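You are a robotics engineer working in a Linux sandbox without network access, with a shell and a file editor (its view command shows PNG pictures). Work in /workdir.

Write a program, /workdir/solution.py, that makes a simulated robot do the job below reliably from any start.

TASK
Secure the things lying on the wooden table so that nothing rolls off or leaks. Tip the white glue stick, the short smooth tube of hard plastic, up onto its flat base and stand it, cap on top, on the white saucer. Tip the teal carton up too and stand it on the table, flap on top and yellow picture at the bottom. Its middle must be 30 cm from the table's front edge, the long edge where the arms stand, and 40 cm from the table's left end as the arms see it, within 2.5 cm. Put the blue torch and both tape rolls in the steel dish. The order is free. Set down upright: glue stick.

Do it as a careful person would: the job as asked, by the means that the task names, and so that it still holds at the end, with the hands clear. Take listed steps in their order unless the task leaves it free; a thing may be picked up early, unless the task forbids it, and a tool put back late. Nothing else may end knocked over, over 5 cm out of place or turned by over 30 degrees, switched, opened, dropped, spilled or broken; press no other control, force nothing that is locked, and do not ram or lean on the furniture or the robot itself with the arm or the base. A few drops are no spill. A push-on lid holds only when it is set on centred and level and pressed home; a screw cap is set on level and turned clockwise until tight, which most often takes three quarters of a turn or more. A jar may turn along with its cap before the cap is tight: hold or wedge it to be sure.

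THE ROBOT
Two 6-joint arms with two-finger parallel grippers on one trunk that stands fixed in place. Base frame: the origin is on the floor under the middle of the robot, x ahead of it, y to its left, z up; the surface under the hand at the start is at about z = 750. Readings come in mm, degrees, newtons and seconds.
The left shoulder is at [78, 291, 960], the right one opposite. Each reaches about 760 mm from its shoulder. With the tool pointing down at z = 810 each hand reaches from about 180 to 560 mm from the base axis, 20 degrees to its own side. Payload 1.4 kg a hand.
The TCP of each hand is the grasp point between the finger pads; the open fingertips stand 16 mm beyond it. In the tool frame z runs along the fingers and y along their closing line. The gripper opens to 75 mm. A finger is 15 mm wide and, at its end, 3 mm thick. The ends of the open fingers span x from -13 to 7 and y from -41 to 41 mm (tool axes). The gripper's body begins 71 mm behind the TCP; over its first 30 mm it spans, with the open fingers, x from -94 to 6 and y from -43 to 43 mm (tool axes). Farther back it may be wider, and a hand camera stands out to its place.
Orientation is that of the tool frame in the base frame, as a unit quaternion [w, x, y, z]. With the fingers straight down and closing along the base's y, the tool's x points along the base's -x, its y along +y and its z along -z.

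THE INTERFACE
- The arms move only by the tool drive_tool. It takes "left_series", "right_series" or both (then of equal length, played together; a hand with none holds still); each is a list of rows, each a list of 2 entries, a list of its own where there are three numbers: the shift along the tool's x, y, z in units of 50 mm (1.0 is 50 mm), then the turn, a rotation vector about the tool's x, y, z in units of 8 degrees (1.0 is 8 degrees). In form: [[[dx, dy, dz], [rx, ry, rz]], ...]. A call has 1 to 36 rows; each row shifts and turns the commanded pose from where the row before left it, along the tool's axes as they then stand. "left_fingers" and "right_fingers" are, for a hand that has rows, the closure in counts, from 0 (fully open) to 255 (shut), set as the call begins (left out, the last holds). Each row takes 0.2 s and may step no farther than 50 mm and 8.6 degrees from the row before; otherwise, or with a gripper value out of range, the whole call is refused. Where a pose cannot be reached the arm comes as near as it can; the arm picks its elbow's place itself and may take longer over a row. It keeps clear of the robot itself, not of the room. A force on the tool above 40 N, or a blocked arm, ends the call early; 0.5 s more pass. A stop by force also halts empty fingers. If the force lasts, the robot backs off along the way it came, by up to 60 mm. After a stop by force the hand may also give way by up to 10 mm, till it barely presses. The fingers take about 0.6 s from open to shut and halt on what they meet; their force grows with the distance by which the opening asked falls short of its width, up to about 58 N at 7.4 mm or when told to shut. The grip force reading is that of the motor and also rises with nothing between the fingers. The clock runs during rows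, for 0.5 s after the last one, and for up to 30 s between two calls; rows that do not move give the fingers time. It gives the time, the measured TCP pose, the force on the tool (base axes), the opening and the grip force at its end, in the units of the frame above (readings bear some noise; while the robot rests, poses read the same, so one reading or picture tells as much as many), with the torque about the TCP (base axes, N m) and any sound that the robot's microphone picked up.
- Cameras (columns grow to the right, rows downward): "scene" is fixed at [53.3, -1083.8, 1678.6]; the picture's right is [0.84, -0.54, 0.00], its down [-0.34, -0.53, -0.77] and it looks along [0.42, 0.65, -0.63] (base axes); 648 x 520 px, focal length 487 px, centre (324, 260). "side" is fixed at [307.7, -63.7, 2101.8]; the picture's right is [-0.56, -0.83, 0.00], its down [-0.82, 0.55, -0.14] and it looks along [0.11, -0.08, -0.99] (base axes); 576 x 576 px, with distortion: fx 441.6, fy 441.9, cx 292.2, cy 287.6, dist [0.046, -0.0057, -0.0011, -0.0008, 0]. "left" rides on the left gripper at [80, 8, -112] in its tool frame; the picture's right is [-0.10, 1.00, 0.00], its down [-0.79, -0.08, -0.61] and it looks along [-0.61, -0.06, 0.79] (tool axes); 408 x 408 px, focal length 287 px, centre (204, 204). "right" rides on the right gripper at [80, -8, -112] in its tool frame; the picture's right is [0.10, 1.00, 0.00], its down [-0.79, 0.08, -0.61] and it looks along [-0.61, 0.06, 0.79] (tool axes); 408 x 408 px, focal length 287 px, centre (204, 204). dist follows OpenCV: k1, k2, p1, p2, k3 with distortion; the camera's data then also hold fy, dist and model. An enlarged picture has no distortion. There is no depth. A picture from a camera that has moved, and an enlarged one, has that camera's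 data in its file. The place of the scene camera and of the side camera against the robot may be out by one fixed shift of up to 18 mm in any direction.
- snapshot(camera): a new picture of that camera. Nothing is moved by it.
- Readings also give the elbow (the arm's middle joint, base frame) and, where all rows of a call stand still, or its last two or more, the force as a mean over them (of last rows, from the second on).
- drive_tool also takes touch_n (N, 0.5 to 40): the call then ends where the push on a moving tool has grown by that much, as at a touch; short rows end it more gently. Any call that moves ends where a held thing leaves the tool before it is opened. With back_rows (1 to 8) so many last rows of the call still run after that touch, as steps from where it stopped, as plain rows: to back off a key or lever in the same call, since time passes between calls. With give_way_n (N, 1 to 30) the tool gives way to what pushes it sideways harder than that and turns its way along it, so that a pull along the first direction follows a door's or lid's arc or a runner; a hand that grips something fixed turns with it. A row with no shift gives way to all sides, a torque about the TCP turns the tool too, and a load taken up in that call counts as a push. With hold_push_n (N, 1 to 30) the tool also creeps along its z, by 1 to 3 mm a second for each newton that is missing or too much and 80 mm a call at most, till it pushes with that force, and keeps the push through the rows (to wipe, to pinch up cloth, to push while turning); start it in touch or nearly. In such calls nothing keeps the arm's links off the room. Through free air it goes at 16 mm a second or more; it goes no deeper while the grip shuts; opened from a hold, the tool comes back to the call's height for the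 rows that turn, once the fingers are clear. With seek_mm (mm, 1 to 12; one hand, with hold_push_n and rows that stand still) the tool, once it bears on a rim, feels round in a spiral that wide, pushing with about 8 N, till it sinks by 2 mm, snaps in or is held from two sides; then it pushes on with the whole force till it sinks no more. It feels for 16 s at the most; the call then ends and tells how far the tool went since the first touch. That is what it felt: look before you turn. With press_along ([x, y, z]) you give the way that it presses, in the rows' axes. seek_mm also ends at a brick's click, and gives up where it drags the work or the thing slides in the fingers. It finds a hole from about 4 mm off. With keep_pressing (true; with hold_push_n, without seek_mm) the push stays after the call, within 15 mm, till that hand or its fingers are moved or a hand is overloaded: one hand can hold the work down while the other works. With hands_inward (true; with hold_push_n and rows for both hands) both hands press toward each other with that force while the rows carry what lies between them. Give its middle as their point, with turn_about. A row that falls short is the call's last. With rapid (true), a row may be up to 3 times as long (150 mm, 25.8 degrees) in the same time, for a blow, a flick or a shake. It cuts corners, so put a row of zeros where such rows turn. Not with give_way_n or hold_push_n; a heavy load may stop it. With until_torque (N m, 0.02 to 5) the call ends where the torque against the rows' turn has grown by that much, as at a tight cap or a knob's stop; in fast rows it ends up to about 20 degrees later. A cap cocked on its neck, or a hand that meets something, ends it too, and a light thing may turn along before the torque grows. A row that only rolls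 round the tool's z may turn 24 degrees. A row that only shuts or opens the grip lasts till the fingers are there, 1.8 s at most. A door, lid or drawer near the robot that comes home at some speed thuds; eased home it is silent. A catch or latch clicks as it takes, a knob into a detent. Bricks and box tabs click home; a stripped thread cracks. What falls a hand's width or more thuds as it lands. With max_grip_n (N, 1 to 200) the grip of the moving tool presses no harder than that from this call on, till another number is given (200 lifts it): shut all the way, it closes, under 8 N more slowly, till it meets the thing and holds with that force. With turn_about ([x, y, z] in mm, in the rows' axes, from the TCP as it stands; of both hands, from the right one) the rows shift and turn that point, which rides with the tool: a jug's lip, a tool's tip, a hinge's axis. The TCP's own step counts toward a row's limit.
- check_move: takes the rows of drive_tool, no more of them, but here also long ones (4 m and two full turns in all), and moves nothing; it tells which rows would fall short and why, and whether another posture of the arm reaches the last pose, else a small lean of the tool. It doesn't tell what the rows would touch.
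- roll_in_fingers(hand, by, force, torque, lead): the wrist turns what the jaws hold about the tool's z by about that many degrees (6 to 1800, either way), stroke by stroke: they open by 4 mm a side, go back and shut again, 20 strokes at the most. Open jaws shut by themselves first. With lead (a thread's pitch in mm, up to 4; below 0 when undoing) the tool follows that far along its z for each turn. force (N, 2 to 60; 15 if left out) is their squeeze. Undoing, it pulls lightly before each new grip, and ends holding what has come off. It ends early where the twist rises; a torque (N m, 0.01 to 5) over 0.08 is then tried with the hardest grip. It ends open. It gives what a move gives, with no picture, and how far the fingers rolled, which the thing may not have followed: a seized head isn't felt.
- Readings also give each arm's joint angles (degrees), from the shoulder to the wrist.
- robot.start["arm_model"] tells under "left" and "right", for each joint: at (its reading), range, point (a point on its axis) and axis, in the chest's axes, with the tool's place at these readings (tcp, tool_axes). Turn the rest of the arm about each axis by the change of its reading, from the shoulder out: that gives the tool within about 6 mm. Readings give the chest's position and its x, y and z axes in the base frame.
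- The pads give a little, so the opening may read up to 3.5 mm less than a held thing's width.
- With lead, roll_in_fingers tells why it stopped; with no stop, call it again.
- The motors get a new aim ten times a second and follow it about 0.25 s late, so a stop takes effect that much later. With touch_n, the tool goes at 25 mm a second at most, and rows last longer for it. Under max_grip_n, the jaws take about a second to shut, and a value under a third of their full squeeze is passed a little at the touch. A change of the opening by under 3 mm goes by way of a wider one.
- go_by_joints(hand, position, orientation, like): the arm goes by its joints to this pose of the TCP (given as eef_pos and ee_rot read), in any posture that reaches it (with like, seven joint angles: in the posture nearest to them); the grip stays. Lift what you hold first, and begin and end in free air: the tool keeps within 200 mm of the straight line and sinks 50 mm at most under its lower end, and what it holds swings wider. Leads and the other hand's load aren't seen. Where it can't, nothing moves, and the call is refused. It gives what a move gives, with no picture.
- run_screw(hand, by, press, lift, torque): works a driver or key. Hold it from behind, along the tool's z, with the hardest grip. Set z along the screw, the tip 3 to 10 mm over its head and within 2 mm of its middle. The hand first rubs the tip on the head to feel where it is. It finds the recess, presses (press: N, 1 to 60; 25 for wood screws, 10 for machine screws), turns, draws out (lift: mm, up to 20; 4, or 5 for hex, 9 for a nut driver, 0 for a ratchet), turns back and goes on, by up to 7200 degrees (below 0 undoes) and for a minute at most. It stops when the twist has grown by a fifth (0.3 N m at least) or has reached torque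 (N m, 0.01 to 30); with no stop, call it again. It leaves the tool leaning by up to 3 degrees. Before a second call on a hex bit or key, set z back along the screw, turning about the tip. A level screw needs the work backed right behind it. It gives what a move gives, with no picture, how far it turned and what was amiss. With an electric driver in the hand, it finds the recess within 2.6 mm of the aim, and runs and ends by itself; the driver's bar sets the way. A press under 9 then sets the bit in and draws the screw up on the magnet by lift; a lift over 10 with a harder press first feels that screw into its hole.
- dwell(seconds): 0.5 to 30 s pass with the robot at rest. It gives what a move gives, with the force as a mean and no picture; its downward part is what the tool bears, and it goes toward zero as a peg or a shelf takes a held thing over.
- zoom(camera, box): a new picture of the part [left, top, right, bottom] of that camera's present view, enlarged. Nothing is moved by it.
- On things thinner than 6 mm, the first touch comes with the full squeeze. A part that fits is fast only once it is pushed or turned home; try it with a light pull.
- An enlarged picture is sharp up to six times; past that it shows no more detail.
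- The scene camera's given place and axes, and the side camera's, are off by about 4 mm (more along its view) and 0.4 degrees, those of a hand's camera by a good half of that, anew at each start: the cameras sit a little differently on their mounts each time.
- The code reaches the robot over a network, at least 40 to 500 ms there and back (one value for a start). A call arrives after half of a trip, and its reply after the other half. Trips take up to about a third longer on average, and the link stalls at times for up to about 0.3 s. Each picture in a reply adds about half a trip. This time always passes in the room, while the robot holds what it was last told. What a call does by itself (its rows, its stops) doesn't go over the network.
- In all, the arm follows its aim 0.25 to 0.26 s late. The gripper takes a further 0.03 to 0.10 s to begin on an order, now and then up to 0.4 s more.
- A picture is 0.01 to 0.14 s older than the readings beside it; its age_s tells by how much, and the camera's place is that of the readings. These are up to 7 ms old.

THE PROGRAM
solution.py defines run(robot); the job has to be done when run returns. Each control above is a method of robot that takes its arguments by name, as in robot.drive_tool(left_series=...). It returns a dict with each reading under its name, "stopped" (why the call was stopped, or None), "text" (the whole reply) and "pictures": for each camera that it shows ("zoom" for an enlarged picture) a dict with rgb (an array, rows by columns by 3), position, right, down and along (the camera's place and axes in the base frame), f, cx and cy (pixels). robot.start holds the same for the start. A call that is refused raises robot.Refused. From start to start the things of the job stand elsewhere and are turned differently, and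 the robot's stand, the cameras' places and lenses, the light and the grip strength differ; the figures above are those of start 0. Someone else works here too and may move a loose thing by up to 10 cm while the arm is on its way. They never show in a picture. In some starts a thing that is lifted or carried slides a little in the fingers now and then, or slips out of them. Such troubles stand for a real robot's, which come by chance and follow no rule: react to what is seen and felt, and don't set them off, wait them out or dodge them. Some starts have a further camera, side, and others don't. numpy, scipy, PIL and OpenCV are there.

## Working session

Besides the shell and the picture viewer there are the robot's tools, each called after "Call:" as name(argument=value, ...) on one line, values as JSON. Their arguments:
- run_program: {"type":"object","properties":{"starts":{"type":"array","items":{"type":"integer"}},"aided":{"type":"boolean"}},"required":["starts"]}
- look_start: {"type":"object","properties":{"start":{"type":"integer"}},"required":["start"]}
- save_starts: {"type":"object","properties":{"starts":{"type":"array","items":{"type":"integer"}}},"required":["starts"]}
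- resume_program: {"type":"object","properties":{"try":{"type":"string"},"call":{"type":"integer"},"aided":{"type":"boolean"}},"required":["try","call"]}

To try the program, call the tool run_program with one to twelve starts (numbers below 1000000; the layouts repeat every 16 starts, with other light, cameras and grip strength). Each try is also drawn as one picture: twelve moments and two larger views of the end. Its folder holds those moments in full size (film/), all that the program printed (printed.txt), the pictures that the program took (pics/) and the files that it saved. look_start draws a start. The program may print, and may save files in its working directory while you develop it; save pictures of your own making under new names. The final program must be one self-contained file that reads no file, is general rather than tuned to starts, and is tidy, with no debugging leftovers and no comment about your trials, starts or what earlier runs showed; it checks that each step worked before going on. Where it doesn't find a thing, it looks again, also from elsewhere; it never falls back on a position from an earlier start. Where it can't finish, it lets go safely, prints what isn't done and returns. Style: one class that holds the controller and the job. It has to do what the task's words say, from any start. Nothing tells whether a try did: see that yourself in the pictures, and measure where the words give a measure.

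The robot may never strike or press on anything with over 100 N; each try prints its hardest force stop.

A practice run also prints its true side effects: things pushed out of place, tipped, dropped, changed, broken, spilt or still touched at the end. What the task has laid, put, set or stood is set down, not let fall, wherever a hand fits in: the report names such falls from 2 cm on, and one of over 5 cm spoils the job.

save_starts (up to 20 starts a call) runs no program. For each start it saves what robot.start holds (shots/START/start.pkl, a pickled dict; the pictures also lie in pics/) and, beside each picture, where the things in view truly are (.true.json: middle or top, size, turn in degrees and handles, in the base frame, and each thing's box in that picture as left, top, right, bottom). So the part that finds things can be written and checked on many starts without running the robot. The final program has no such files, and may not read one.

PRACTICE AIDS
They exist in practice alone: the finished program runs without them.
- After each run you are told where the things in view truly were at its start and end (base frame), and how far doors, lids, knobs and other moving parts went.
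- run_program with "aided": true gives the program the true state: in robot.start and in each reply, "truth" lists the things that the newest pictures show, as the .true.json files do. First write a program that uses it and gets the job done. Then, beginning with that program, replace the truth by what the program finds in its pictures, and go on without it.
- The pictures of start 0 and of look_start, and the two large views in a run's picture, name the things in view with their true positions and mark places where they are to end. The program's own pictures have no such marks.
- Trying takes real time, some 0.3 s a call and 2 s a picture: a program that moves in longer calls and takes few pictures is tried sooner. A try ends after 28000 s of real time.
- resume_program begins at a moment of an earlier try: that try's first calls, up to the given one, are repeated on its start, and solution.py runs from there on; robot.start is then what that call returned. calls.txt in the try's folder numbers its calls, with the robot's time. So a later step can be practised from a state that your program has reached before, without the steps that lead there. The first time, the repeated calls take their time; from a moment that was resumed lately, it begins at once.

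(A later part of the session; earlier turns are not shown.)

```bash
cd /workdir/dev; ls -la . src; cat build.sh; cat src/00_head.py src/10_geo.py src/20_motion.py
```

```text
.:
total 56564
drwxr-xr-x 4 agent agent     4096 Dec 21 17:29 .
drwxr-xr-x 7 agent agent     4096 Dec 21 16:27 ..
drwxr-xr-x 2 agent agent     4096 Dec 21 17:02 __pycache__
-rwxr-xr-x 1 agent agent      277 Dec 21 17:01 build.sh
-rw-r--r-- 1 agent agent     2960 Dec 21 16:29 collect_body.py
-rw-r--r-- 1 agent agent    60388 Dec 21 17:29 core.py
-rw-r--r-- 1 agent agent     1045 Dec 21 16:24 dump.py
-rw-r--r-- 1 agent agent     2264 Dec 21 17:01 exp1.py
-rw-r--r-- 1 agent agent      819 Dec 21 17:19 exp2.py
-rw-r--r-- 1 agent agent     1458 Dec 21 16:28 feas.py
-rw-r--r-- 1 agent agent     1958 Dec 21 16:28 kin.py
-rw-r--r-- 1 agent agent      815 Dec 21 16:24 mont.py
-rw-r--r-- 1 agent agent     2852 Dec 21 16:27 pnp.py
-rw-r--r-- 1 agent agent      984 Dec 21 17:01 rec.py
-rw-r--r-- 1 agent agent 18013572 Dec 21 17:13 sights37.pkl
-rw-r--r-- 1 agent agent 39688267 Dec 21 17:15 sights5.pkl
drwxr-xr-x 2 agent agent     4096 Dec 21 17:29 src
-rw-r--r-- 1 agent agent      584 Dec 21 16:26 t1.py
-rw-r--r-- 1 agent agent     1365 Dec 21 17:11 t10.py
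-rw-r--r-- 1 agent agent     2895 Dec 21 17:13 t11.py
-rw-r--r-- 1 agent agent     2380 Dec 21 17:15 t12.py
-rw-r--r-- 1 agent agent      840 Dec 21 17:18 t13.py
-rw-r--r-- 1 agent agent      266 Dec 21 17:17 t14.py
-rw-r--r-- 1 agent agent      982 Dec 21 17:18 t15.py
-rw-r--r-- 1 agent agent     1115 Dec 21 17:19 t16.py
-rw-r--r-- 1 agent agent      272 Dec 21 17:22 t17.py
-rw-r--r-- 1 agent agent     1827 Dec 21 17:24 t18.py
-rw-r--r-- 1 agent agent      948 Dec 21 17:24 t19.py
-rw-r--r-- 1 agent agent     1034 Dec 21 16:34 t2.py
-rw-r--r-- 1 agent agent     1487 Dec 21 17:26 t20.py
-rw-r--r-- 1 agent agent     1848 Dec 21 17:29 t21.py
-rw-r--r-- 1 agent agent     1265 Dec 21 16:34 t3.py
-rw-r--r-- 1 agent agent      994 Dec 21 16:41 t4.py
-rw-r--r-- 1 agent agent     2237 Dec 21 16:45 t5.py
-rw-r--r-- 1 agent agent     1282 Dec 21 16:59 t6.py
-rw-r--r-- 1 agent agent     1407 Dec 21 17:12 t7.py
-rw-r--r-- 1 agent agent     1247 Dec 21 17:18 t8.py
-rw-r--r-- 1 agent agent      368 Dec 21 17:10 t9.py
-rw-r--r-- 1 agent agent     5661 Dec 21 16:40 truepose.py
-rw-r--r-- 1 agent agent      538 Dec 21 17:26 viz.py

src:
total 80
drwxr-xr-x 2 agent agent  4096 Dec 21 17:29 .
drwxr-xr-x 4 agent agent  4096 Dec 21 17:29 ..
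-rw-r--r-- 1 agent agent  3925 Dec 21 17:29 00_head.py
-rw-r--r-- 1 agent agent  7100 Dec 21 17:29 10_geo.py
-rw-r--r-- 1 agent agent  5560 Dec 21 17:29 20_motion.py
-rw-r--r-- 1 agent agent  5457 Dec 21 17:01 30_pictures.py
-rw-r--r-- 1 agent agent 11358 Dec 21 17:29 40_calib.py
-rw-r--r-- 1 agent agent 14157 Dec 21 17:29 50_things.py
-rw-r--r-- 1 agent agent 12831 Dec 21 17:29 60_plan.py
#!/bin/bash
# usage: build.sh [experiment file]; without one, the plain solution
cd /workdir/dev; cat src/*.py > core.py
if [ -n "$1" ]; then (cat core.py; echo; echo "import sys; sys.path.insert(0,'/workdir/dev')"; cat $1) > ../solution.py; else cp core.py ../solution.py; fi
"""Stand up the glue stick and the carton, and put the torch and the tape rolls in the dish.

The arms and the scene camera are first calibrated against each other on the grain of the table.
Then each thing is found by its outline, moved along a planned route, and looked at again.
Lengths are in mm and angles in degrees.  A pose is a 4 x 4 matrix in the base frame.
"""
from itertools import product
from types import SimpleNamespace

import cv2
import numpy as np
from scipy.optimize import least_squares
from scipy.spatial.transform import Rotation

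X, Y, Z = np.eye(3)
TABLE, TABLE_THICKNESS = 750.0, 20.0
CARTON_FROM_FRONT, CARTON_FROM_LEFT = 300.0, 400.0

# The arms: link lengths, each hand camera's place and axes in the tool frame, and the joints' friction.
SIDES = {"left": 1, "right": -1}
UPPER_ARM, FOREARM, ELBOW_KINK = 264.0, 252.24, 13.76
WRIST, HAND, HAND_OFFSET = 74.0, 166.3, 44.0
CAMERA_AT, CAMERA_RIGHT, CAMERA_ALONG = (79.6, 7.7, -111.3), (-0.0974, 0.9952, 0.0), (-0.6091, -0.0596, 0.7909)
FINGERTIPS = np.array([[6.3, -39, 16], [6.3, 39, 16]])
OPENING = 75.0
FRICTION = np.array([0.2, 0.6, 0.35, 0.28, 0.33, 0.28])
STAND_FRONT, STAND_TOP = 166.0, 864.0
PARKED = np.array([-100.0, -25.0, 80.0, 80.0, 90.0, 0.0])
READY = np.array([-10.0, -5.0, 100.0, 80.0, 90.0, 0.0])

# Where the left hand looks from to calibrate itself (x, y, z, lean, heading); the right one mirrors it.
LOOKOUTS = ((380, 200, 930, 0, 0), (450, 240, 910, 0, -85), (400, 70, 910, 0, 35),
            (510, 60, 920, 28, -45), (500, 130, 910, 18, 55), (370, 150, 900, -12, -25))

# The part of the table's plane that is mapped: least x, least y, depth, width.
MAP = (150.0, -560.0, 660, 1040)

# The gaps that are told apart between the hand and a thing, and the least match of a thing that counts as seen.
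GAPS = (1, 4, 8, 14)
SEEN = 0.5

# The things, each with its z along its axis, towards the cap, flap or head.
#   rings: z and the two half widths of the outer shape; power: 2 for a round section, more for a square one
#   hollow: half widths and height over the table, from the rim in to the floor
#   colours: what its outline is filled with, the telling one first; bands: from z, to z, colour, least share
#   rests: turn about z, tilt of z from the vertical and height of the middle, for each way it can rest
#   repeat: the turn about z after which it is gripped the same; grips: where along z; squeeze: in N
SHAPES = {
    "glue stick": dict(rings=[(-40.8, 10, 10), (40.8, 10, 10)], colours=("pale",), bands=[(-38, 38, "pale", 0.9)],
                       rests=[(0, 90, 10), (0, 0, 40.8)], repeat=15, grips=(6, -2), squeeze=20),
    "carton": dict(rings=[(-71, 29, 21), (71, 29, 21)], power=60, colours=("teal", "pale"),
                   bands=[(20, 68, "teal", 0.8), (-40, -15, "teal", 0.5), (-70, -48, "unteal", 0.55)],
                   rests=[(90, 90, 21), (0, 90, 29), (0, 0, 71), (0, 180, 71)], repeat=90, grips=(0, 14, 30), squeeze=25),
    "torch": dict(rings=[(-65, 14, 14), (20, 15, 15), (35, 18, 18), (65, 18, 18)], colours=("blue", "dark"),
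                  bands=[(15, 60, "blue", 0.8), (-48, -18, "dark", 0.7)],
                  rests=[(0, 88, 17)], repeat=90, grips=(-19, -26), squeeze=30),
    "tape roll": dict(rings=[(-12.5, 18, 18), (12.5, 18, 18)], colours=("pink", "pale"),
                      bands=[(-11, 11, "pink", 0.6), (12.55, 13, "grey", 0.35)],
                      rests=[(0, 0, 12.5), (0, 90, 18)], repeat=15, grips=(0,), squeeze=15),
    "dish": dict(rings=[(35, 92, 54.5), (38, 91, 53.5)], power=2.3, colours=("grey", "blue", "pink"),
                 bands=[(37, 39, "unwood", 0.9)], rests=[(0, 0, 0)],
                 hollow=[(92, 54.5, 39), (85, 49.5, 38), (73, 44.5, 4)]),
    "saucer": dict(rings=[(15.5, 60, 60), (17.5, 60, 60)], colours=("pale",), bands=[(17, 18, "pale", 0.95)],
                   rests=[(0, 0, 0)], hollow=[(60, 60, 18), (44, 44, 14), (34, 34, 5)]),
}


class TableJob:
    """The controller of both arms and the job that they do."""

    class Trouble(Exception):
        """A step didn't work."""

    class Thing:
        """One of the things of the job: its shape, where it was last seen, and what has been tried with it."""

        def __init__(self, name, power=2, hollow=None, **shape):
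            vars(self).update(shape, name=name, power=power, hollow=hollow, pose=None, match=0, failures=[], stopovers=0)

    def __init__(self, robot):
        self.robot = robot
        self.reading = robot.start
        ranges = np.delete(robot.start["arm_model"]["left"]["range"], 2, axis=0)
        self.low, self.high = ranges.T
        self.aim = {side: self.read_pose(side) for side in SIDES}
        self.bias = {side: np.zeros(6) for side in SIDES}
        self.errors = {side: np.zeros(15) for side in SIDES}
        self.fingertips = {side: [] for side in SIDES}
        self.sights = []
        self.camera_error = np.zeros(6)
        self.wood = {}
        self.grain = self.corner = self.clutter = self.overview = None
        self.things = [self.model(name) for name in ("dish", "saucer", "carton", "torch", "glue stick",
                                                     "tape roll", "tape roll")]
        self.dish, self.saucer, self.carton, self.torch, self.stick, *self.rolls = self.things

    # ---------------------------------------------------------------- geometry

    @staticmethod
    def pose(at=(0, 0, 0), turn=(0, 0, 0), axes=None):
        """Poses from places and either rotation vectors or matrices of axes."""
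        if axes is None:
            turn = np.radians(turn)
            axes = Rotation.from_rotvec(turn.reshape(-1, 3)).as_matrix().reshape(turn.shape + (3,))
        at = np.asarray(at, float)
        out = np.zeros(np.broadcast_shapes(at.shape[:-1], axes.shape[:-2]) + (4, 4))
        out[..., :3, :3], out[..., :3, 3], out[..., 3, 3] = axes, at, 1
        return out

    @staticmethod
    def carry(pose, points):
        return points @ np.swapaxes(pose[..., :3, :3], -1, -2) + pose[..., None, :3, 3]

    @staticmethod
    def turn_of(pose):
        return np.degrees(Rotation.from_matrix(pose[..., :3, :3]).as_rotvec())

    def nudge(self, pose, step):
        """The pose shifted by step[:3] and turned about its own origin by step[3:], in base axes."""
        return self.pose(pose[:3, 3] + step[..., :3], axes=self.pose(turn=step[..., 3:])[..., :3, :3] @ pose[:3, :3])

    # ---------------------------------------------------------------- the arms' model

    def forward(self, side, joints):
        """The tool's pose at these joint angles, and the middles of the wrist's three motors."""
        sign = SIDES[side]
        pan, lift, bend, pitch, swing, roll = np.moveaxis(np.radians(joints), -1, 0)[..., None]
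        out = np.cos(pan) * X - sign * np.sin(pan) * Y
        across = np.cross(Z, out)
        upper, fore, down = (np.sin(a) * out + np.cos(a) * Z
                             for a in (lift, lift + bend - np.radians(ELBOW_KINK), lift + bend + pitch))
        elbow = np.array([60.0, 300 * sign, 960]) + 20 * out + UPPER_ARM * upper
        wrist = elbow + FOREARM * fore
        centre = wrist + WRIST * down
        z = np.sin(swing) * down - sign * np.cos(swing) * across
        inward = np.cross(across, down)
        x = np.cos(roll) * inward - sign * np.sin(roll) * np.cross(z, inward)
        tool = self.pose(centre + HAND * z + HAND_OFFSET * x, axes=np.stack([x, np.cross(z, x), z], -1))
        return tool, np.stack([wrist, centre, centre - 65 * inward], -2)

    def inverse(self, side, tool):
        """The joint angles for a pose of the tool, and by how much the arm is longer than needed."""
        sign = SIDES[side]
        x, z = tool[..., :3, 0], tool[..., :3, 2]
        centre = tool[..., :3, 3] - HAND * z - HAND_OFFSET * x - [60.0, 300 * sign, 960]
        pan = np.arctan2(centre[..., 1], centre[..., 0])
        out = np.cos(pan)[..., None] * X + np.sin(pan)[..., None] * Y
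        across = np.cross(Z, out)
        pitch = np.arctan2((z * out).sum(-1), z[..., 2])
        ahead = np.hypot(centre[..., 0], centre[..., 1]) - 20 - WRIST * np.sin(pitch)
        above = centre[..., 2] - WRIST * np.cos(pitch)
        span = np.hypot(ahead, above)
        lift = np.arctan2(ahead, above) - np.arccos(np.clip(
            (UPPER_ARM ** 2 + span ** 2 - FOREARM ** 2) / (2 * UPPER_ARM * span), -1, 1))
        bend = np.radians(ELBOW_KINK) + np.arccos(np.clip(
            (span ** 2 - UPPER_ARM ** 2 - FOREARM ** 2) / (2 * UPPER_ARM * FOREARM), -1, 1))
        inward = np.cos(pitch)[..., None] * out - np.sin(pitch)[..., None] * Z
        swing = np.arccos(np.clip(-sign * (z * across).sum(-1), -1, 1))
        roll = -sign * np.arctan2((x * np.cross(z, inward)).sum(-1), (x * inward).sum(-1))
        pitch = (pitch - lift - bend + np.pi) % (2 * np.pi) - np.pi
        joints = np.degrees(np.stack([-sign * pan, lift, bend, pitch, swing, roll], -1))
        return joints, UPPER_ARM + FOREARM - span

    @staticmethod
    def sag(joints):
        """How far the wrist's joints give under the hand's weight."""
        slope, swing = np.radians(joints[..., 1:4].sum(-1, keepdims=True)), np.radians(joints[..., 4:5])
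        return ((0.77 + 0.39 * np.sin(swing)) * np.sin(slope) * np.eye(6)[3]
                - 0.39 * np.cos(swing) * np.cos(slope) * np.eye(6)[4])

    def tool_at(self, side, joints, errors=None):
        """Where the tool truly is when the joints read so."""
        errors = self.errors[side] if errors is None else errors
        return self.pose(errors[6:9]) @ self.forward(side, joints + errors[:6] + self.sag(joints))[0]

    def joints_for(self, side, tool):
        """What the joints read when the tool truly is there, and their least distance from any limit."""
        errors = self.errors[side]
        joints, spare = self.inverse(side, self.pose(-errors[6:9]) @ tool)
        read = joints - errors[:6] - self.sag(joints - errors[:6])
        room = np.minimum(np.minimum(joints, read) - self.low, self.high - np.maximum(joints, read)).min(-1)
        return read, np.minimum(room, spare / 2)

    def mount(self, side, errors=None):
        """The hand camera's pose in the tool frame."""
        errors = self.errors[side] if errors is None else errors
        mirror = np.array([1, SIDES[side], 1])
        right, along = CAMERA_RIGHT * mirror * SIDES[side], CAMERA_ALONG * mirror
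        return self.nudge(self.camera_pose(CAMERA_AT * mirror, right, along), errors[9:])

    def camera_pose(self, position, right, along):
        u, _, v = np.linalg.svd(np.stack([right, np.cross(along, right), along], 1))
        return self.pose(position, axes=u @ v)

    def read_pose(self, side):
        axes = Rotation.from_quat(np.roll(self.reading[side + "_ee_rot"], -1)).as_matrix()
        return self.pose(self.reading[side + "_eef_pos"], axes=axes)

    def joints(self, side):
        return self.inverse(side, self.read_pose(side))[0]

    def tool(self, side):
        return self.tool_at(side, self.joints(side))


    # ---------------------------------------------------------------- motion

    def drive(self, side, path, **options):
        """Command one row for each set of joint angles in the path."""
        poses = self.forward(side, np.clip(path, self.low + 0.2, self.high - 0.2))[0]
        for first in range(0, len(poses), 36):
            self.send(side, poses[first:first + 36], **options)

    def send(self, side, poses, **options):
        steps = np.linalg.inv(np.concatenate([self.aim[side][None], poses[:-1]])) @ poses
        rows = np.stack([steps[:, :3, 3] / 50, self.turn_of(steps) / 8], 1).tolist()
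        self.reading = self.robot.drive_tool(**{side + "_series": rows}, **options)
        self.aim[side] = poses[-1]
        if self.reading["stopped"] or "out of reach" in self.reading["text"]:
            self.aim[side], self.bias[side] = self.read_pose(side), np.zeros(6)
            raise self.Trouble(f"the {side} arm stopped: {self.reading['stopped'] or 'out of reach'}")

    def follow(self, side, corners, stride=32.0, **options):
        """Go through these joint angles at an even pace, leading each joint by its friction."""
        corners = np.vstack([self.joints(side), corners])
        share = np.linspace(0, len(corners) - 1, 30 * len(corners))
        fine = np.stack([np.interp(share, np.arange(len(corners)), column) for column in corners.T], 1)
        poses = self.forward(side, fine)[0]
        steps = np.linalg.inv(poses[:-1]) @ poses[1:]
        cost = np.maximum(np.linalg.norm(steps[:, :3, 3], axis=1) / stride,
                          np.linalg.norm(self.turn_of(steps), axis=1) / min(5.5, stride / 4))
        cost = np.r_[0, np.cumsum(cost + 1e-9)]
        count = int(cost[-1]) + 3
        pace = np.minimum(1, np.minimum(np.arange(1, count + 1), np.arange(count, 0, -1)) / 2)
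        marks = np.cumsum(pace) / pace.sum() * cost[-1]
        path = np.stack([np.interp(marks, cost, column) for column in fine.T], 1)
        way = np.clip(np.diff(path, axis=0, prepend=corners[:1]) / (0.12 * pace / min(pace.sum(), 4))[:, None], -1, 1)
        path = path + self.bias[side] + FRICTION * way
        gap = self.inverse(side, self.aim[side])[0] - path[0]
        lead_in = path[0] + gap * np.linspace(1, 0, int(abs(gap).sum() / 4) + 2)[1:-1, None]
        self.drive(side, np.vstack([lead_in, path]), **options)

    def straight(self, side, target, stride=14.0, **options):
        """Take the tool along a straight line to a pose."""
        start = self.tool(side)
        step = np.r_[(target - start)[:3, 3], self.turn_of(target @ np.linalg.inv(start))]
        self.follow(side, self.joints_for(side, self.nudge(start, np.linspace(0, step, 7)[1:]))[0], stride, **options)

    def settle(self, side, target, tolerance=1.6):
        """Work off what friction and load have left between the tool and its target; returns what remains."""
        wanted = self.joints_for(side, target)[0]
        for attempt in range(5):
            tool = self.tool(side)
            miss = np.linalg.norm((target - tool)[:3, 3])
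            if attempt == 4 or max(miss, 1.5 * np.linalg.norm(self.turn_of(target @ np.linalg.inv(tool)))) < tolerance:
                return miss
            self.bias[side] = np.clip(self.bias[side] + 0.6 * (wanted - self.joints(side)), -2, 2)
            self.follow(side, wanted)

    def set_fingers(self, side, opening, squeeze=200):
        """Open or shut the fingers with the arm at rest; returns the opening that they reach."""
        counts = int(round(255 * (1 - min(opening / OPENING, 1))))
        self.send(side, np.array([self.aim[side]] * 3), **{side + "_fingers": counts}, max_grip_n=squeeze)
        return self.reading[side + "_width"]

    def jump(self, side, joints):
        """Go by the joints through free air; this also makes the commanded pose known exactly."""
        target = self.forward(side, joints)[0]
        self.reading = self.robot.go_by_joints(
            hand=side, position=target[:3, 3].tolist(), like=np.insert(joints, 2, 0).tolist(),
            orientation=np.roll(Rotation.from_matrix(target[:3, :3]).as_quat(), 1).tolist())
        self.aim[side], self.bias[side] = target, np.zeros(6)

    def travel(self, side, joints, heights, load=None):
        """Go to these joint angles on the lowest arch that keeps the arm and its load clear."""
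        if self.joints(side)[0] < READY[0] - 45:
            self.follow(side, READY)
        start, share = self.joints(side), np.linspace(0, 1, 33)[1:, None]
        arch = np.sqrt(np.abs(np.sin(np.pi * share)))
        points = self.hand_points(self.reading[side + "_width"])
        points = points if load is None else np.r_[points, load]
        paths, rooms = [], []
        for rise, draw_in in product((0, 3, 6, 9, 13, 18, 25, 35), (0, 0.7)):
            path = start + (joints - start) * share ** 2 * (3 - 2 * share) + rise * arch * [0, -1, draw_in, 0, 0, 0]
            paths.append(np.clip(path, self.low + 1.5, self.high - 1.5))
            rooms.append(self.room(side, paths[-1][:-1], points, heights, sink=10 * arch[:-1]).min() - 0.02 * rise)
        if max(rooms) < -2:
            raise self.Trouble(f"the {side} arm finds no clear way")
        self.follow(side, paths[np.argmax(rooms)], 32 if load is None else 24)

    def park(self, side):
        """Take an arm up and out of the scene camera's view."""
        if abs(self.joints(side) - PARKED).max() > 5:
            self.travel(side, READY, self.heights())
            self.jump(side, READY)
            self.follow(side, PARKED)
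```

```bash
cd /workdir/dev; cat src/30_pictures.py src/40_calib.py
```

```text
    # ---------------------------------------------------------------- pictures

    def picture(self, camera, box=None):
        """An enlarged picture of a camera, with the camera's corrected pose."""
        height, width = self.robot.start["pictures"][camera]["rgb"].shape[:2]
        box = np.clip([0, 0, width, height] if box is None else box, 0, [width, height] * 2)
        data = self.robot.zoom(camera=camera, box=[int(edge) for edge in box])["pictures"]["zoom"]
        shot = self.view(camera, data)
        shot.rgb = data["rgb"].astype(np.float32)
        return shot

    def view(self, camera, data=None):
        """A camera's lens and present pose, without a picture."""
        data = self.robot.start["pictures"][camera] if data is None else data
        shot = SimpleNamespace(camera=camera, size=np.array(data["rgb"].shape[1::-1]), f=data["f"],
                               middle=np.array([data["cx"], data["cy"]]) - 0.5)
        if camera in SIDES:
            shot.joints = self.joints(camera)
        else:
            shot.stated = self.camera_pose(data["position"], data["right"], data["along"])
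        self.place_camera(shot)
        return shot

    def place_camera(self, shot):
        if shot.camera in SIDES:
            shot.pose = self.tool_at(shot.camera, shot.joints) @ self.mount(shot.camera)
        else:
            shot.pose = self.nudge(shot.stated, self.camera_error * (shot.camera == "scene"))

    @staticmethod
    def project(shot, points):
        local = (points - shot.pose[:3, 3]) @ shot.pose[:3, :3]
        return shot.middle + shot.f * local[..., :2] / np.maximum(local[..., 2:], 1e-3)

    @staticmethod
    def hit(camera, rays, height=TABLE):
        """Where rays, given in a camera's axes, meet a level plane."""
        rays = rays @ np.swapaxes(camera[..., :3, :3], -1, -2)
        origin = camera[..., None, :3, 3]
        return origin + rays * (height - origin[..., 2:]) / rays[..., 2:]

    @staticmethod
    def sample(image, at):
        """The image's values at (column, row) places; zero outside it."""
        flat = np.asarray(at, np.float32).reshape(-1, at.shape[-2], 2)
        return cv2.remap(image, flat, None, cv2.INTER_LINEAR).reshape(at.shape[:-1] + image.shape[2:])

    @staticmethod
    def from_above(shot, image, corner, shape, pitch=1.0, height=TABLE):
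        """An image of the shot redrawn on a level plane, with rows along x and columns along y."""
        lens = np.array([[shot.f, 0, shot.middle[0]], [0, shot.f, shot.middle[1]], [0, 0, 1]])
        warp = lens @ shot.pose[:3, :3].T @ np.c_[pitch * Y, pitch * X, np.r_[corner, height] - shot.pose[:3, 3]]
        out = cv2.warpPerspective(image, warp, shape[::-1], flags=cv2.INTER_LINEAR | cv2.WARP_INVERSE_MAP)
        out[warp[2, 0] * np.arange(shape[1]) + warp[2, 1] * np.arange(shape[0])[:, None] + warp[2, 2] <= 0] = 0
        return out

    @staticmethod
    def blur(image, mask, sigma):
        """A blur that takes in the masked pixels only."""
        return cv2.GaussianBlur(image * mask, (0, 0), sigma) / (cv2.GaussianBlur(mask, (0, 0), sigma) + 1e-6)

    @staticmethod
    def is_wood(rgb):
        red, green, blue = cv2.split(cv2.GaussianBlur(rgb, (0, 0), 1))
        return (blue < 0.76 * green) & (red > 0.82 * green) & (red < 1.45 * green) & (green > 10)

    def survey(self, camera="scene"):
        """Enlarged pictures of the working part of the table, joined into one of even brightness."""
        whole = self.view(camera)
        grid = np.stack(np.meshgrid(np.linspace(170, 730, 15), np.linspace(-480, 450, 24), [TABLE]), -1).reshape(-1, 3)
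        spots = self.project(whole, grid)
        low, high = np.clip([spots.min(0), spots.max(0)], 0, whole.size).astype(int)
        scale = np.clip(1.25 * np.linalg.norm(whole.pose[:3, 3] - [450, 0, TABLE]) / whole.f, 2, 4)
        tile = (whole.size / scale).astype(int)
        counts = np.maximum(np.ceil((high - low - 8) / (tile - 8)), 1).astype(int)
        joined = SimpleNamespace(**vars(whole))
        joined.f, joined.middle = whole.f * scale, (whole.middle - low) * scale
        joined.size = ((high - low) * scale).astype(int)
        total, weight = np.zeros((*joined.size[::-1], 3), np.float32), np.zeros(joined.size[::-1], np.float32)
        for top in np.linspace(low[1], max(high[1] - tile[1], 0), counts[1]):
            for left in np.linspace(low[0], max(high[0] - tile[0], 0), counts[0]):
                if not np.all((spots > [left, top]) & (spots < tile + [left, top]), axis=1).any():
                    continue
                shot = self.picture(camera, [left, top, left + tile[0], top + tile[1]])
                ratio = joined.f / shot.f
                warp = np.c_[ratio * np.eye(2), joined.middle - ratio * shot.middle]
                fade = np.minimum.outer(*[np.minimum(np.arange(n), np.arange(n)[::-1]) for n in shot.size[::-1]])
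                fade = cv2.warpAffine(np.clip(fade - 1, 0, 20).astype(np.float32), warp, tuple(joined.size))
                rgb = cv2.warpAffine(shot.rgb, warp, tuple(joined.size), flags=cv2.INTER_CUBIC)
                shared = (fade > 0) & (weight > 0)
                if shared.sum() > 200:
                    rgb *= (total[shared] / weight[shared, None]).sum() / rgb[shared].sum()
                total += rgb * fade[..., None]
                weight += fade
        joined.rgb = np.maximum(total, 0) / np.maximum(weight, 1e-6)[..., None]
        return joined

    # ---------------------------------------------------------------- calibration on the wood's grain

    def grain_of(self, shot, corner, shape, pitch, sigma):
        """The wood's grain seen from above, band-passed and of even contrast, and where there is wood."""
        rgb = self.from_above(shot, shot.rgb, corner, shape, pitch)
        rim = 2 * int(4.5 / pitch) + 1
        mask = cv2.erode(self.is_wood(rgb).astype(np.float32), np.ones((rim, rim)))
        light = np.log(rgb[..., 0] + rgb[..., 1] + 1e-3)
        band = (self.blur(light, mask, sigma / pitch) - self.blur(light, mask, 3 * sigma / pitch)) * mask
        return band / np.sqrt(self.blur(band * band, mask, 8 / pitch) + 1e-5), cv2.erode(mask, np.ones((3, 3)))

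    def map_grain(self, overview):
        """Keep the grain, coarse and fine, with its slopes, as the map that the hand cameras are placed on."""
        self.grain = []
        for sigma in (2.0, 1.2):
            band, mask = self.grain_of(overview, MAP[:2], MAP[2:], 1.0, sigma)
            self.grain.append(cv2.merge([band, *np.gradient(band), mask]))

    def on_map(self, image, points):
        return self.sample(image, points[..., 1::-1] - MAP[1::-1])

    def grain_points(self, shot, pitch, sigma):
        """Shuffled points of the grain in a hand's picture: rays, values, slopes along y, and lines' headings."""
        origin = shot.pose[:3, 3]
        reach = np.clip(1.5 * (origin[2] - TABLE), 280, 420)
        size = int(2 * reach / pitch)
        band, mask = self.grain_of(shot, origin[:2] - reach, (size, size), pitch, sigma)
        cells = np.argwhere(mask > 0)
        cells = np.random.default_rng(0).permutation(cells[np.hypot(*(cells * pitch - reach).T) < reach])[:20000]
        points = np.c_[origin[:2] - reach + cells * pitch, np.full(len(cells), TABLE)]
        slope_x, slope_y = np.gradient(band, pitch)
        heading = (cv2.GaussianBlur(part * mask, (0, 0), 8 / pitch)[tuple(cells.T)]
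                   for part in (slope_x ** 2 - slope_y ** 2, 2 * slope_x * slope_y, slope_x ** 2 + slope_y ** 2))
        cosine, sine, energy = heading
        return ((points - origin) @ shot.pose[:3, :3], band[tuple(cells.T)], slope_y[tuple(cells.T)],
                (cosine + 1j * sine) / (energy + 1e-9))

    def settle_on_grain(self, camera, rays, values, layer, rounds, damping=0.01):
        """Refine a camera's pose until its grain lies on the map's; returns the pose and their correlation."""
        for _ in range(rounds):
            points = self.hit(camera, rays)
            arms = points - camera[:3, 3]
            found = self.on_map(layer, points)
            slope = np.c_[found[:, 1:3], -(found[:, 1:3] * arms[:, :2]).sum(1) / arms[:, 2]]
            rates = np.c_[slope, np.radians(np.cross(arms, slope))]
            seen = found[:, 3] > 0.99
            misfit = values - found[:, 0]
            weighted = rates * (0.1 * seen / (1 + misfit ** 2))[:, None]
            camera = self.nudge(camera, 1.5 * np.linalg.solve(weighted.T @ rates + damping * np.eye(6),
                                                              weighted.T @ misfit))
        ours, theirs = values[seen], found[seen, 0]
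        return camera, (ours @ theirs) / np.sqrt((ours @ ours) * (theirs @ theirs) + 1e-9) * (seen.mean() > 0.3)

    def search_grain(self, shot):
        """Bring a hand camera that may be several degrees off near its true pose."""
        rays, _, _, heading = (part[:1500] for part in self.grain_points(shot, 1.5, 1.3))
        if len(rays) < 1500:
            return
        rays = rays @ shot.pose[:3, :3].T
        lever = np.linalg.inv(self.mount(shot.camera))

        def turned(camera, turn):
            return self.nudge(camera @ lever, np.r_[0, 0, 0, turn]) @ np.linalg.inv(lever)

        def crooked(lean):
            line = np.array([lean[0], 1, lean[1]]) - rays * lean[1] / rays[:, 2:]
            return np.r_[abs(heading) ** 3 * (np.arctan2(-line[:, 0], line[:, 1]) - np.angle(heading) / 2), lean * 0.05]

        # The grain runs along the table, which gives two angles; the third, the height and x are searched.
        lean = least_squares(crooked, [0, 0], loss="cauchy", f_scale=0.02).x
        shot.pose = turned(shot.pose, np.degrees([-lean[1], 0, lean[0]]))
        rays, values, _, _ = self.grain_points(shot, 2.0, 2.0)
        band = np.ascontiguousarray(self.grain[0][..., 0])
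        trials = []
        for pitch in range(-9, 10):
            for rise in range(-20, 21, 4):
                cameras = self.pose(np.arange(-30, 31, 2)[:, None] * X + rise * Z) @ turned(shot.pose, pitch * Y)
                fits = self.on_map(band, self.hit(cameras, rays[:800])) @ values[:800]
                trials.append((fits.max(), cameras[fits.argmax()]))
        trials.sort(key=lambda trial: -trial[0])
        shot.pose = max((self.settle_on_grain(camera, rays[:2000], values[:2000], self.grain[0], 8, 0.3)
                         for _, camera in trials[:12]), key=lambda result: result[1])[0]

    def locate_camera(self, shot, overview):
        """Find a hand camera's true pose from the grain and note what it tells; returns whether that succeeded."""
        rays, values, _, _ = self.grain_points(shot, 2.0, 2.0)
        if len(rays) < 1500:
            return False
        shot.pose = self.settle_on_grain(shot.pose, rays[:3000], values[:3000], self.grain[0], 8, 0.3)[0]
        rays, values, slopes, _ = self.grain_points(shot, 1.2, 1.2)
        if len(rays) < 5000:
            return False
        camera = self.settle_on_grain(shot.pose, rays[:5000], values[:5000], self.grain[1], 6)[0]
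        # Only scratches and specks tell the place along the grain.
        shifts = np.arange(-35, 36)
        cameras = self.pose(shifts[:, None] * Y) @ camera
        fits = self.on_map(np.ascontiguousarray(self.grain[1][..., 2]), self.hit(cameras, rays)) @ slopes
        best = fits.argmax()
        shot.pose, match = self.settle_on_grain(cameras[best], rays, values, self.grain[1], 10)
        shot.rays = rays[:40]
        points = self.hit(shot.pose, shot.rays)
        shot.seen = (points - overview.pose[:3, 3]) @ overview.pose[:3, :3]
        # How shifts of those points, each across the grain and all together along it, tell the tool's error.
        mount = self.mount(shot.camera)
        nudged = self.nudge(shot.pose @ np.linalg.inv(mount), np.diag([0.8] * 3 + [0.15] * 3)) @ mount
        shot.gain = np.linalg.pinv(self.shifts_on_grain(self.hit(nudged, shot.rays) - points))
        return match > 0.55 and fits[best] > 1.6 * fits[abs(shifts - shifts[best]) > 6].max()

    @staticmethod
    def shifts_on_grain(shifts):
        return np.concatenate([shifts[..., 0], shifts[..., 1].mean(-1, keepdims=True)], -1)

    def learn_from(self, shot, overview, known=True):
        """Place a hand's picture on the map and, if that works, keep it for the calibration."""
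        for search in (False, True)[not known:]:
            self.place_camera(shot)
            if search:
                self.search_grain(shot)
            if self.locate_camera(shot, overview):
                self.sights.append(shot)
                return True
        return False

    def find_fingertips(self, side, shots):
        """The rays to the open fingers' tips, which are the part of all these pictures that is never wood."""
        stack = np.array([shot.rgb for shot in shots])
        yellow = np.sort((stack @ [1, 1, -2]).astype(np.float32), 0)[-2]
        shot = SimpleNamespace(**{**vars(shots[0]), "pose": self.mount(side, np.zeros(15))})
        for tip in FINGERTIPS:
            left, top = self.project(shot, tip).astype(int) - 16
            part = cv2.resize(yellow[top:top + 40, left:left + 32], None, fx=4, fy=4, interpolation=cv2.INTER_CUBIC)
            labels = cv2.connectedComponents(np.uint8(part < (np.median(part[:16]) + np.percentile(part, 4)) / 2))[1]
            rows, columns = np.nonzero(labels == np.bincount(labels.ravel(), minlength=2)[1:].argmax() + 1)
            end = columns[rows < rows.min(initial=999) + 8]
            if len(end) and rows.min() > 8 and np.ptp(end) < 36:
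                spot = np.array([left + (end.mean() + 0.5) / 4, top + rows.min() / 4]) - 0.5
                self.fingertips[side].append((tip, (spot - shot.middle) / shot.f))

    def fit_errors(self, sides, overview, camera_too=False):
        """Fit the joints' zeros, the shoulders' places and the cameras' mounts, and if asked the overview's camera."""
        spread = np.r_[[1.0] * 3, [4.0] * 3, [15.0] * 3, [2.5] * 3, [0.25] * 3]
        stacks = [[np.array([getattr(shot, name) for shot in self.sights if shot.camera == side])
                   for name in ("joints", "rays", "seen", "gain")] for side in sides]

        def misfit(values):
            parts = [values[-6:] / ([10.0] * 3 + [0.4] * 3)]
            above = self.nudge(overview.stated, values[-6:]) if camera_too else overview.pose
            for side, errors, (joints, rays, seen, gain) in zip(sides, values[:-6].reshape(-1, 15), stacks):
                mount = self.mount(side, errors)
                shifts = self.hit(self.tool_at(side, joints, errors) @ mount, rays) - self.hit(above, seen)
                parts += [errors / spread, (self.shifts_on_grain(shifts)[:, None] @ gain).ravel()]
                for tip, ray in self.fingertips[side]:
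                    local = (tip - mount[:3, 3]) @ mount[:3, :3]
                    parts.append((local[:2] / local[2] - ray) / 0.002)
            return np.concatenate(parts)

        start = np.concatenate([self.errors[side] for side in sides] + [self.camera_error])
        values = least_squares(misfit, start, loss="soft_l1", f_scale=2, x_scale="jac", ftol=1e-4).x
        self.errors.update(zip(sides, values[:-6].reshape(-1, 15)))
        if camera_too:
            self.camera_error = values[-6:]

    def looking_down(self, at, lean=0.0, heading=0.0):
        """The tool at a place, leaning forward from straight down and then turned about the vertical."""
        return self.pose(at, heading * Z) @ self.pose(turn=(180 - lean) * Y)

    def calibrate(self, overview):
        """Look at the table from several postures of each arm and learn the arms' and the overview's errors."""
        self.map_grain(overview)
        for side, sign in SIDES.items():
            self.follow(side, READY)
            shots, placed = [], 0
            for x, y, z, lean, heading in LOOKOUTS:
                target = self.looking_down([x, sign * y, z], lean, sign * heading)
                self.follow(side, self.inverse(side, target)[0])
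                shots.append(self.picture(side))
                if self.learn_from(shots[-1], overview, placed > 1):
                    placed += 1
                    self.fit_errors([side], overview)
            self.follow(side, [READY, PARKED])
            if placed < 3:
                raise self.Trouble(f"the {side} hand's camera can't be placed over the table")
            self.find_fingertips(side, shots)
        self.fit_errors(list(SIDES), overview, camera_too=True)
        self.place_camera(overview)
        self.map_grain(overview)
        shots, self.sights = self.sights, []
        for shot in shots:
            self.learn_from(shot, overview)
        self.fit_errors(list(SIDES), overview, camera_too=True)
        self.place_camera(overview)
```

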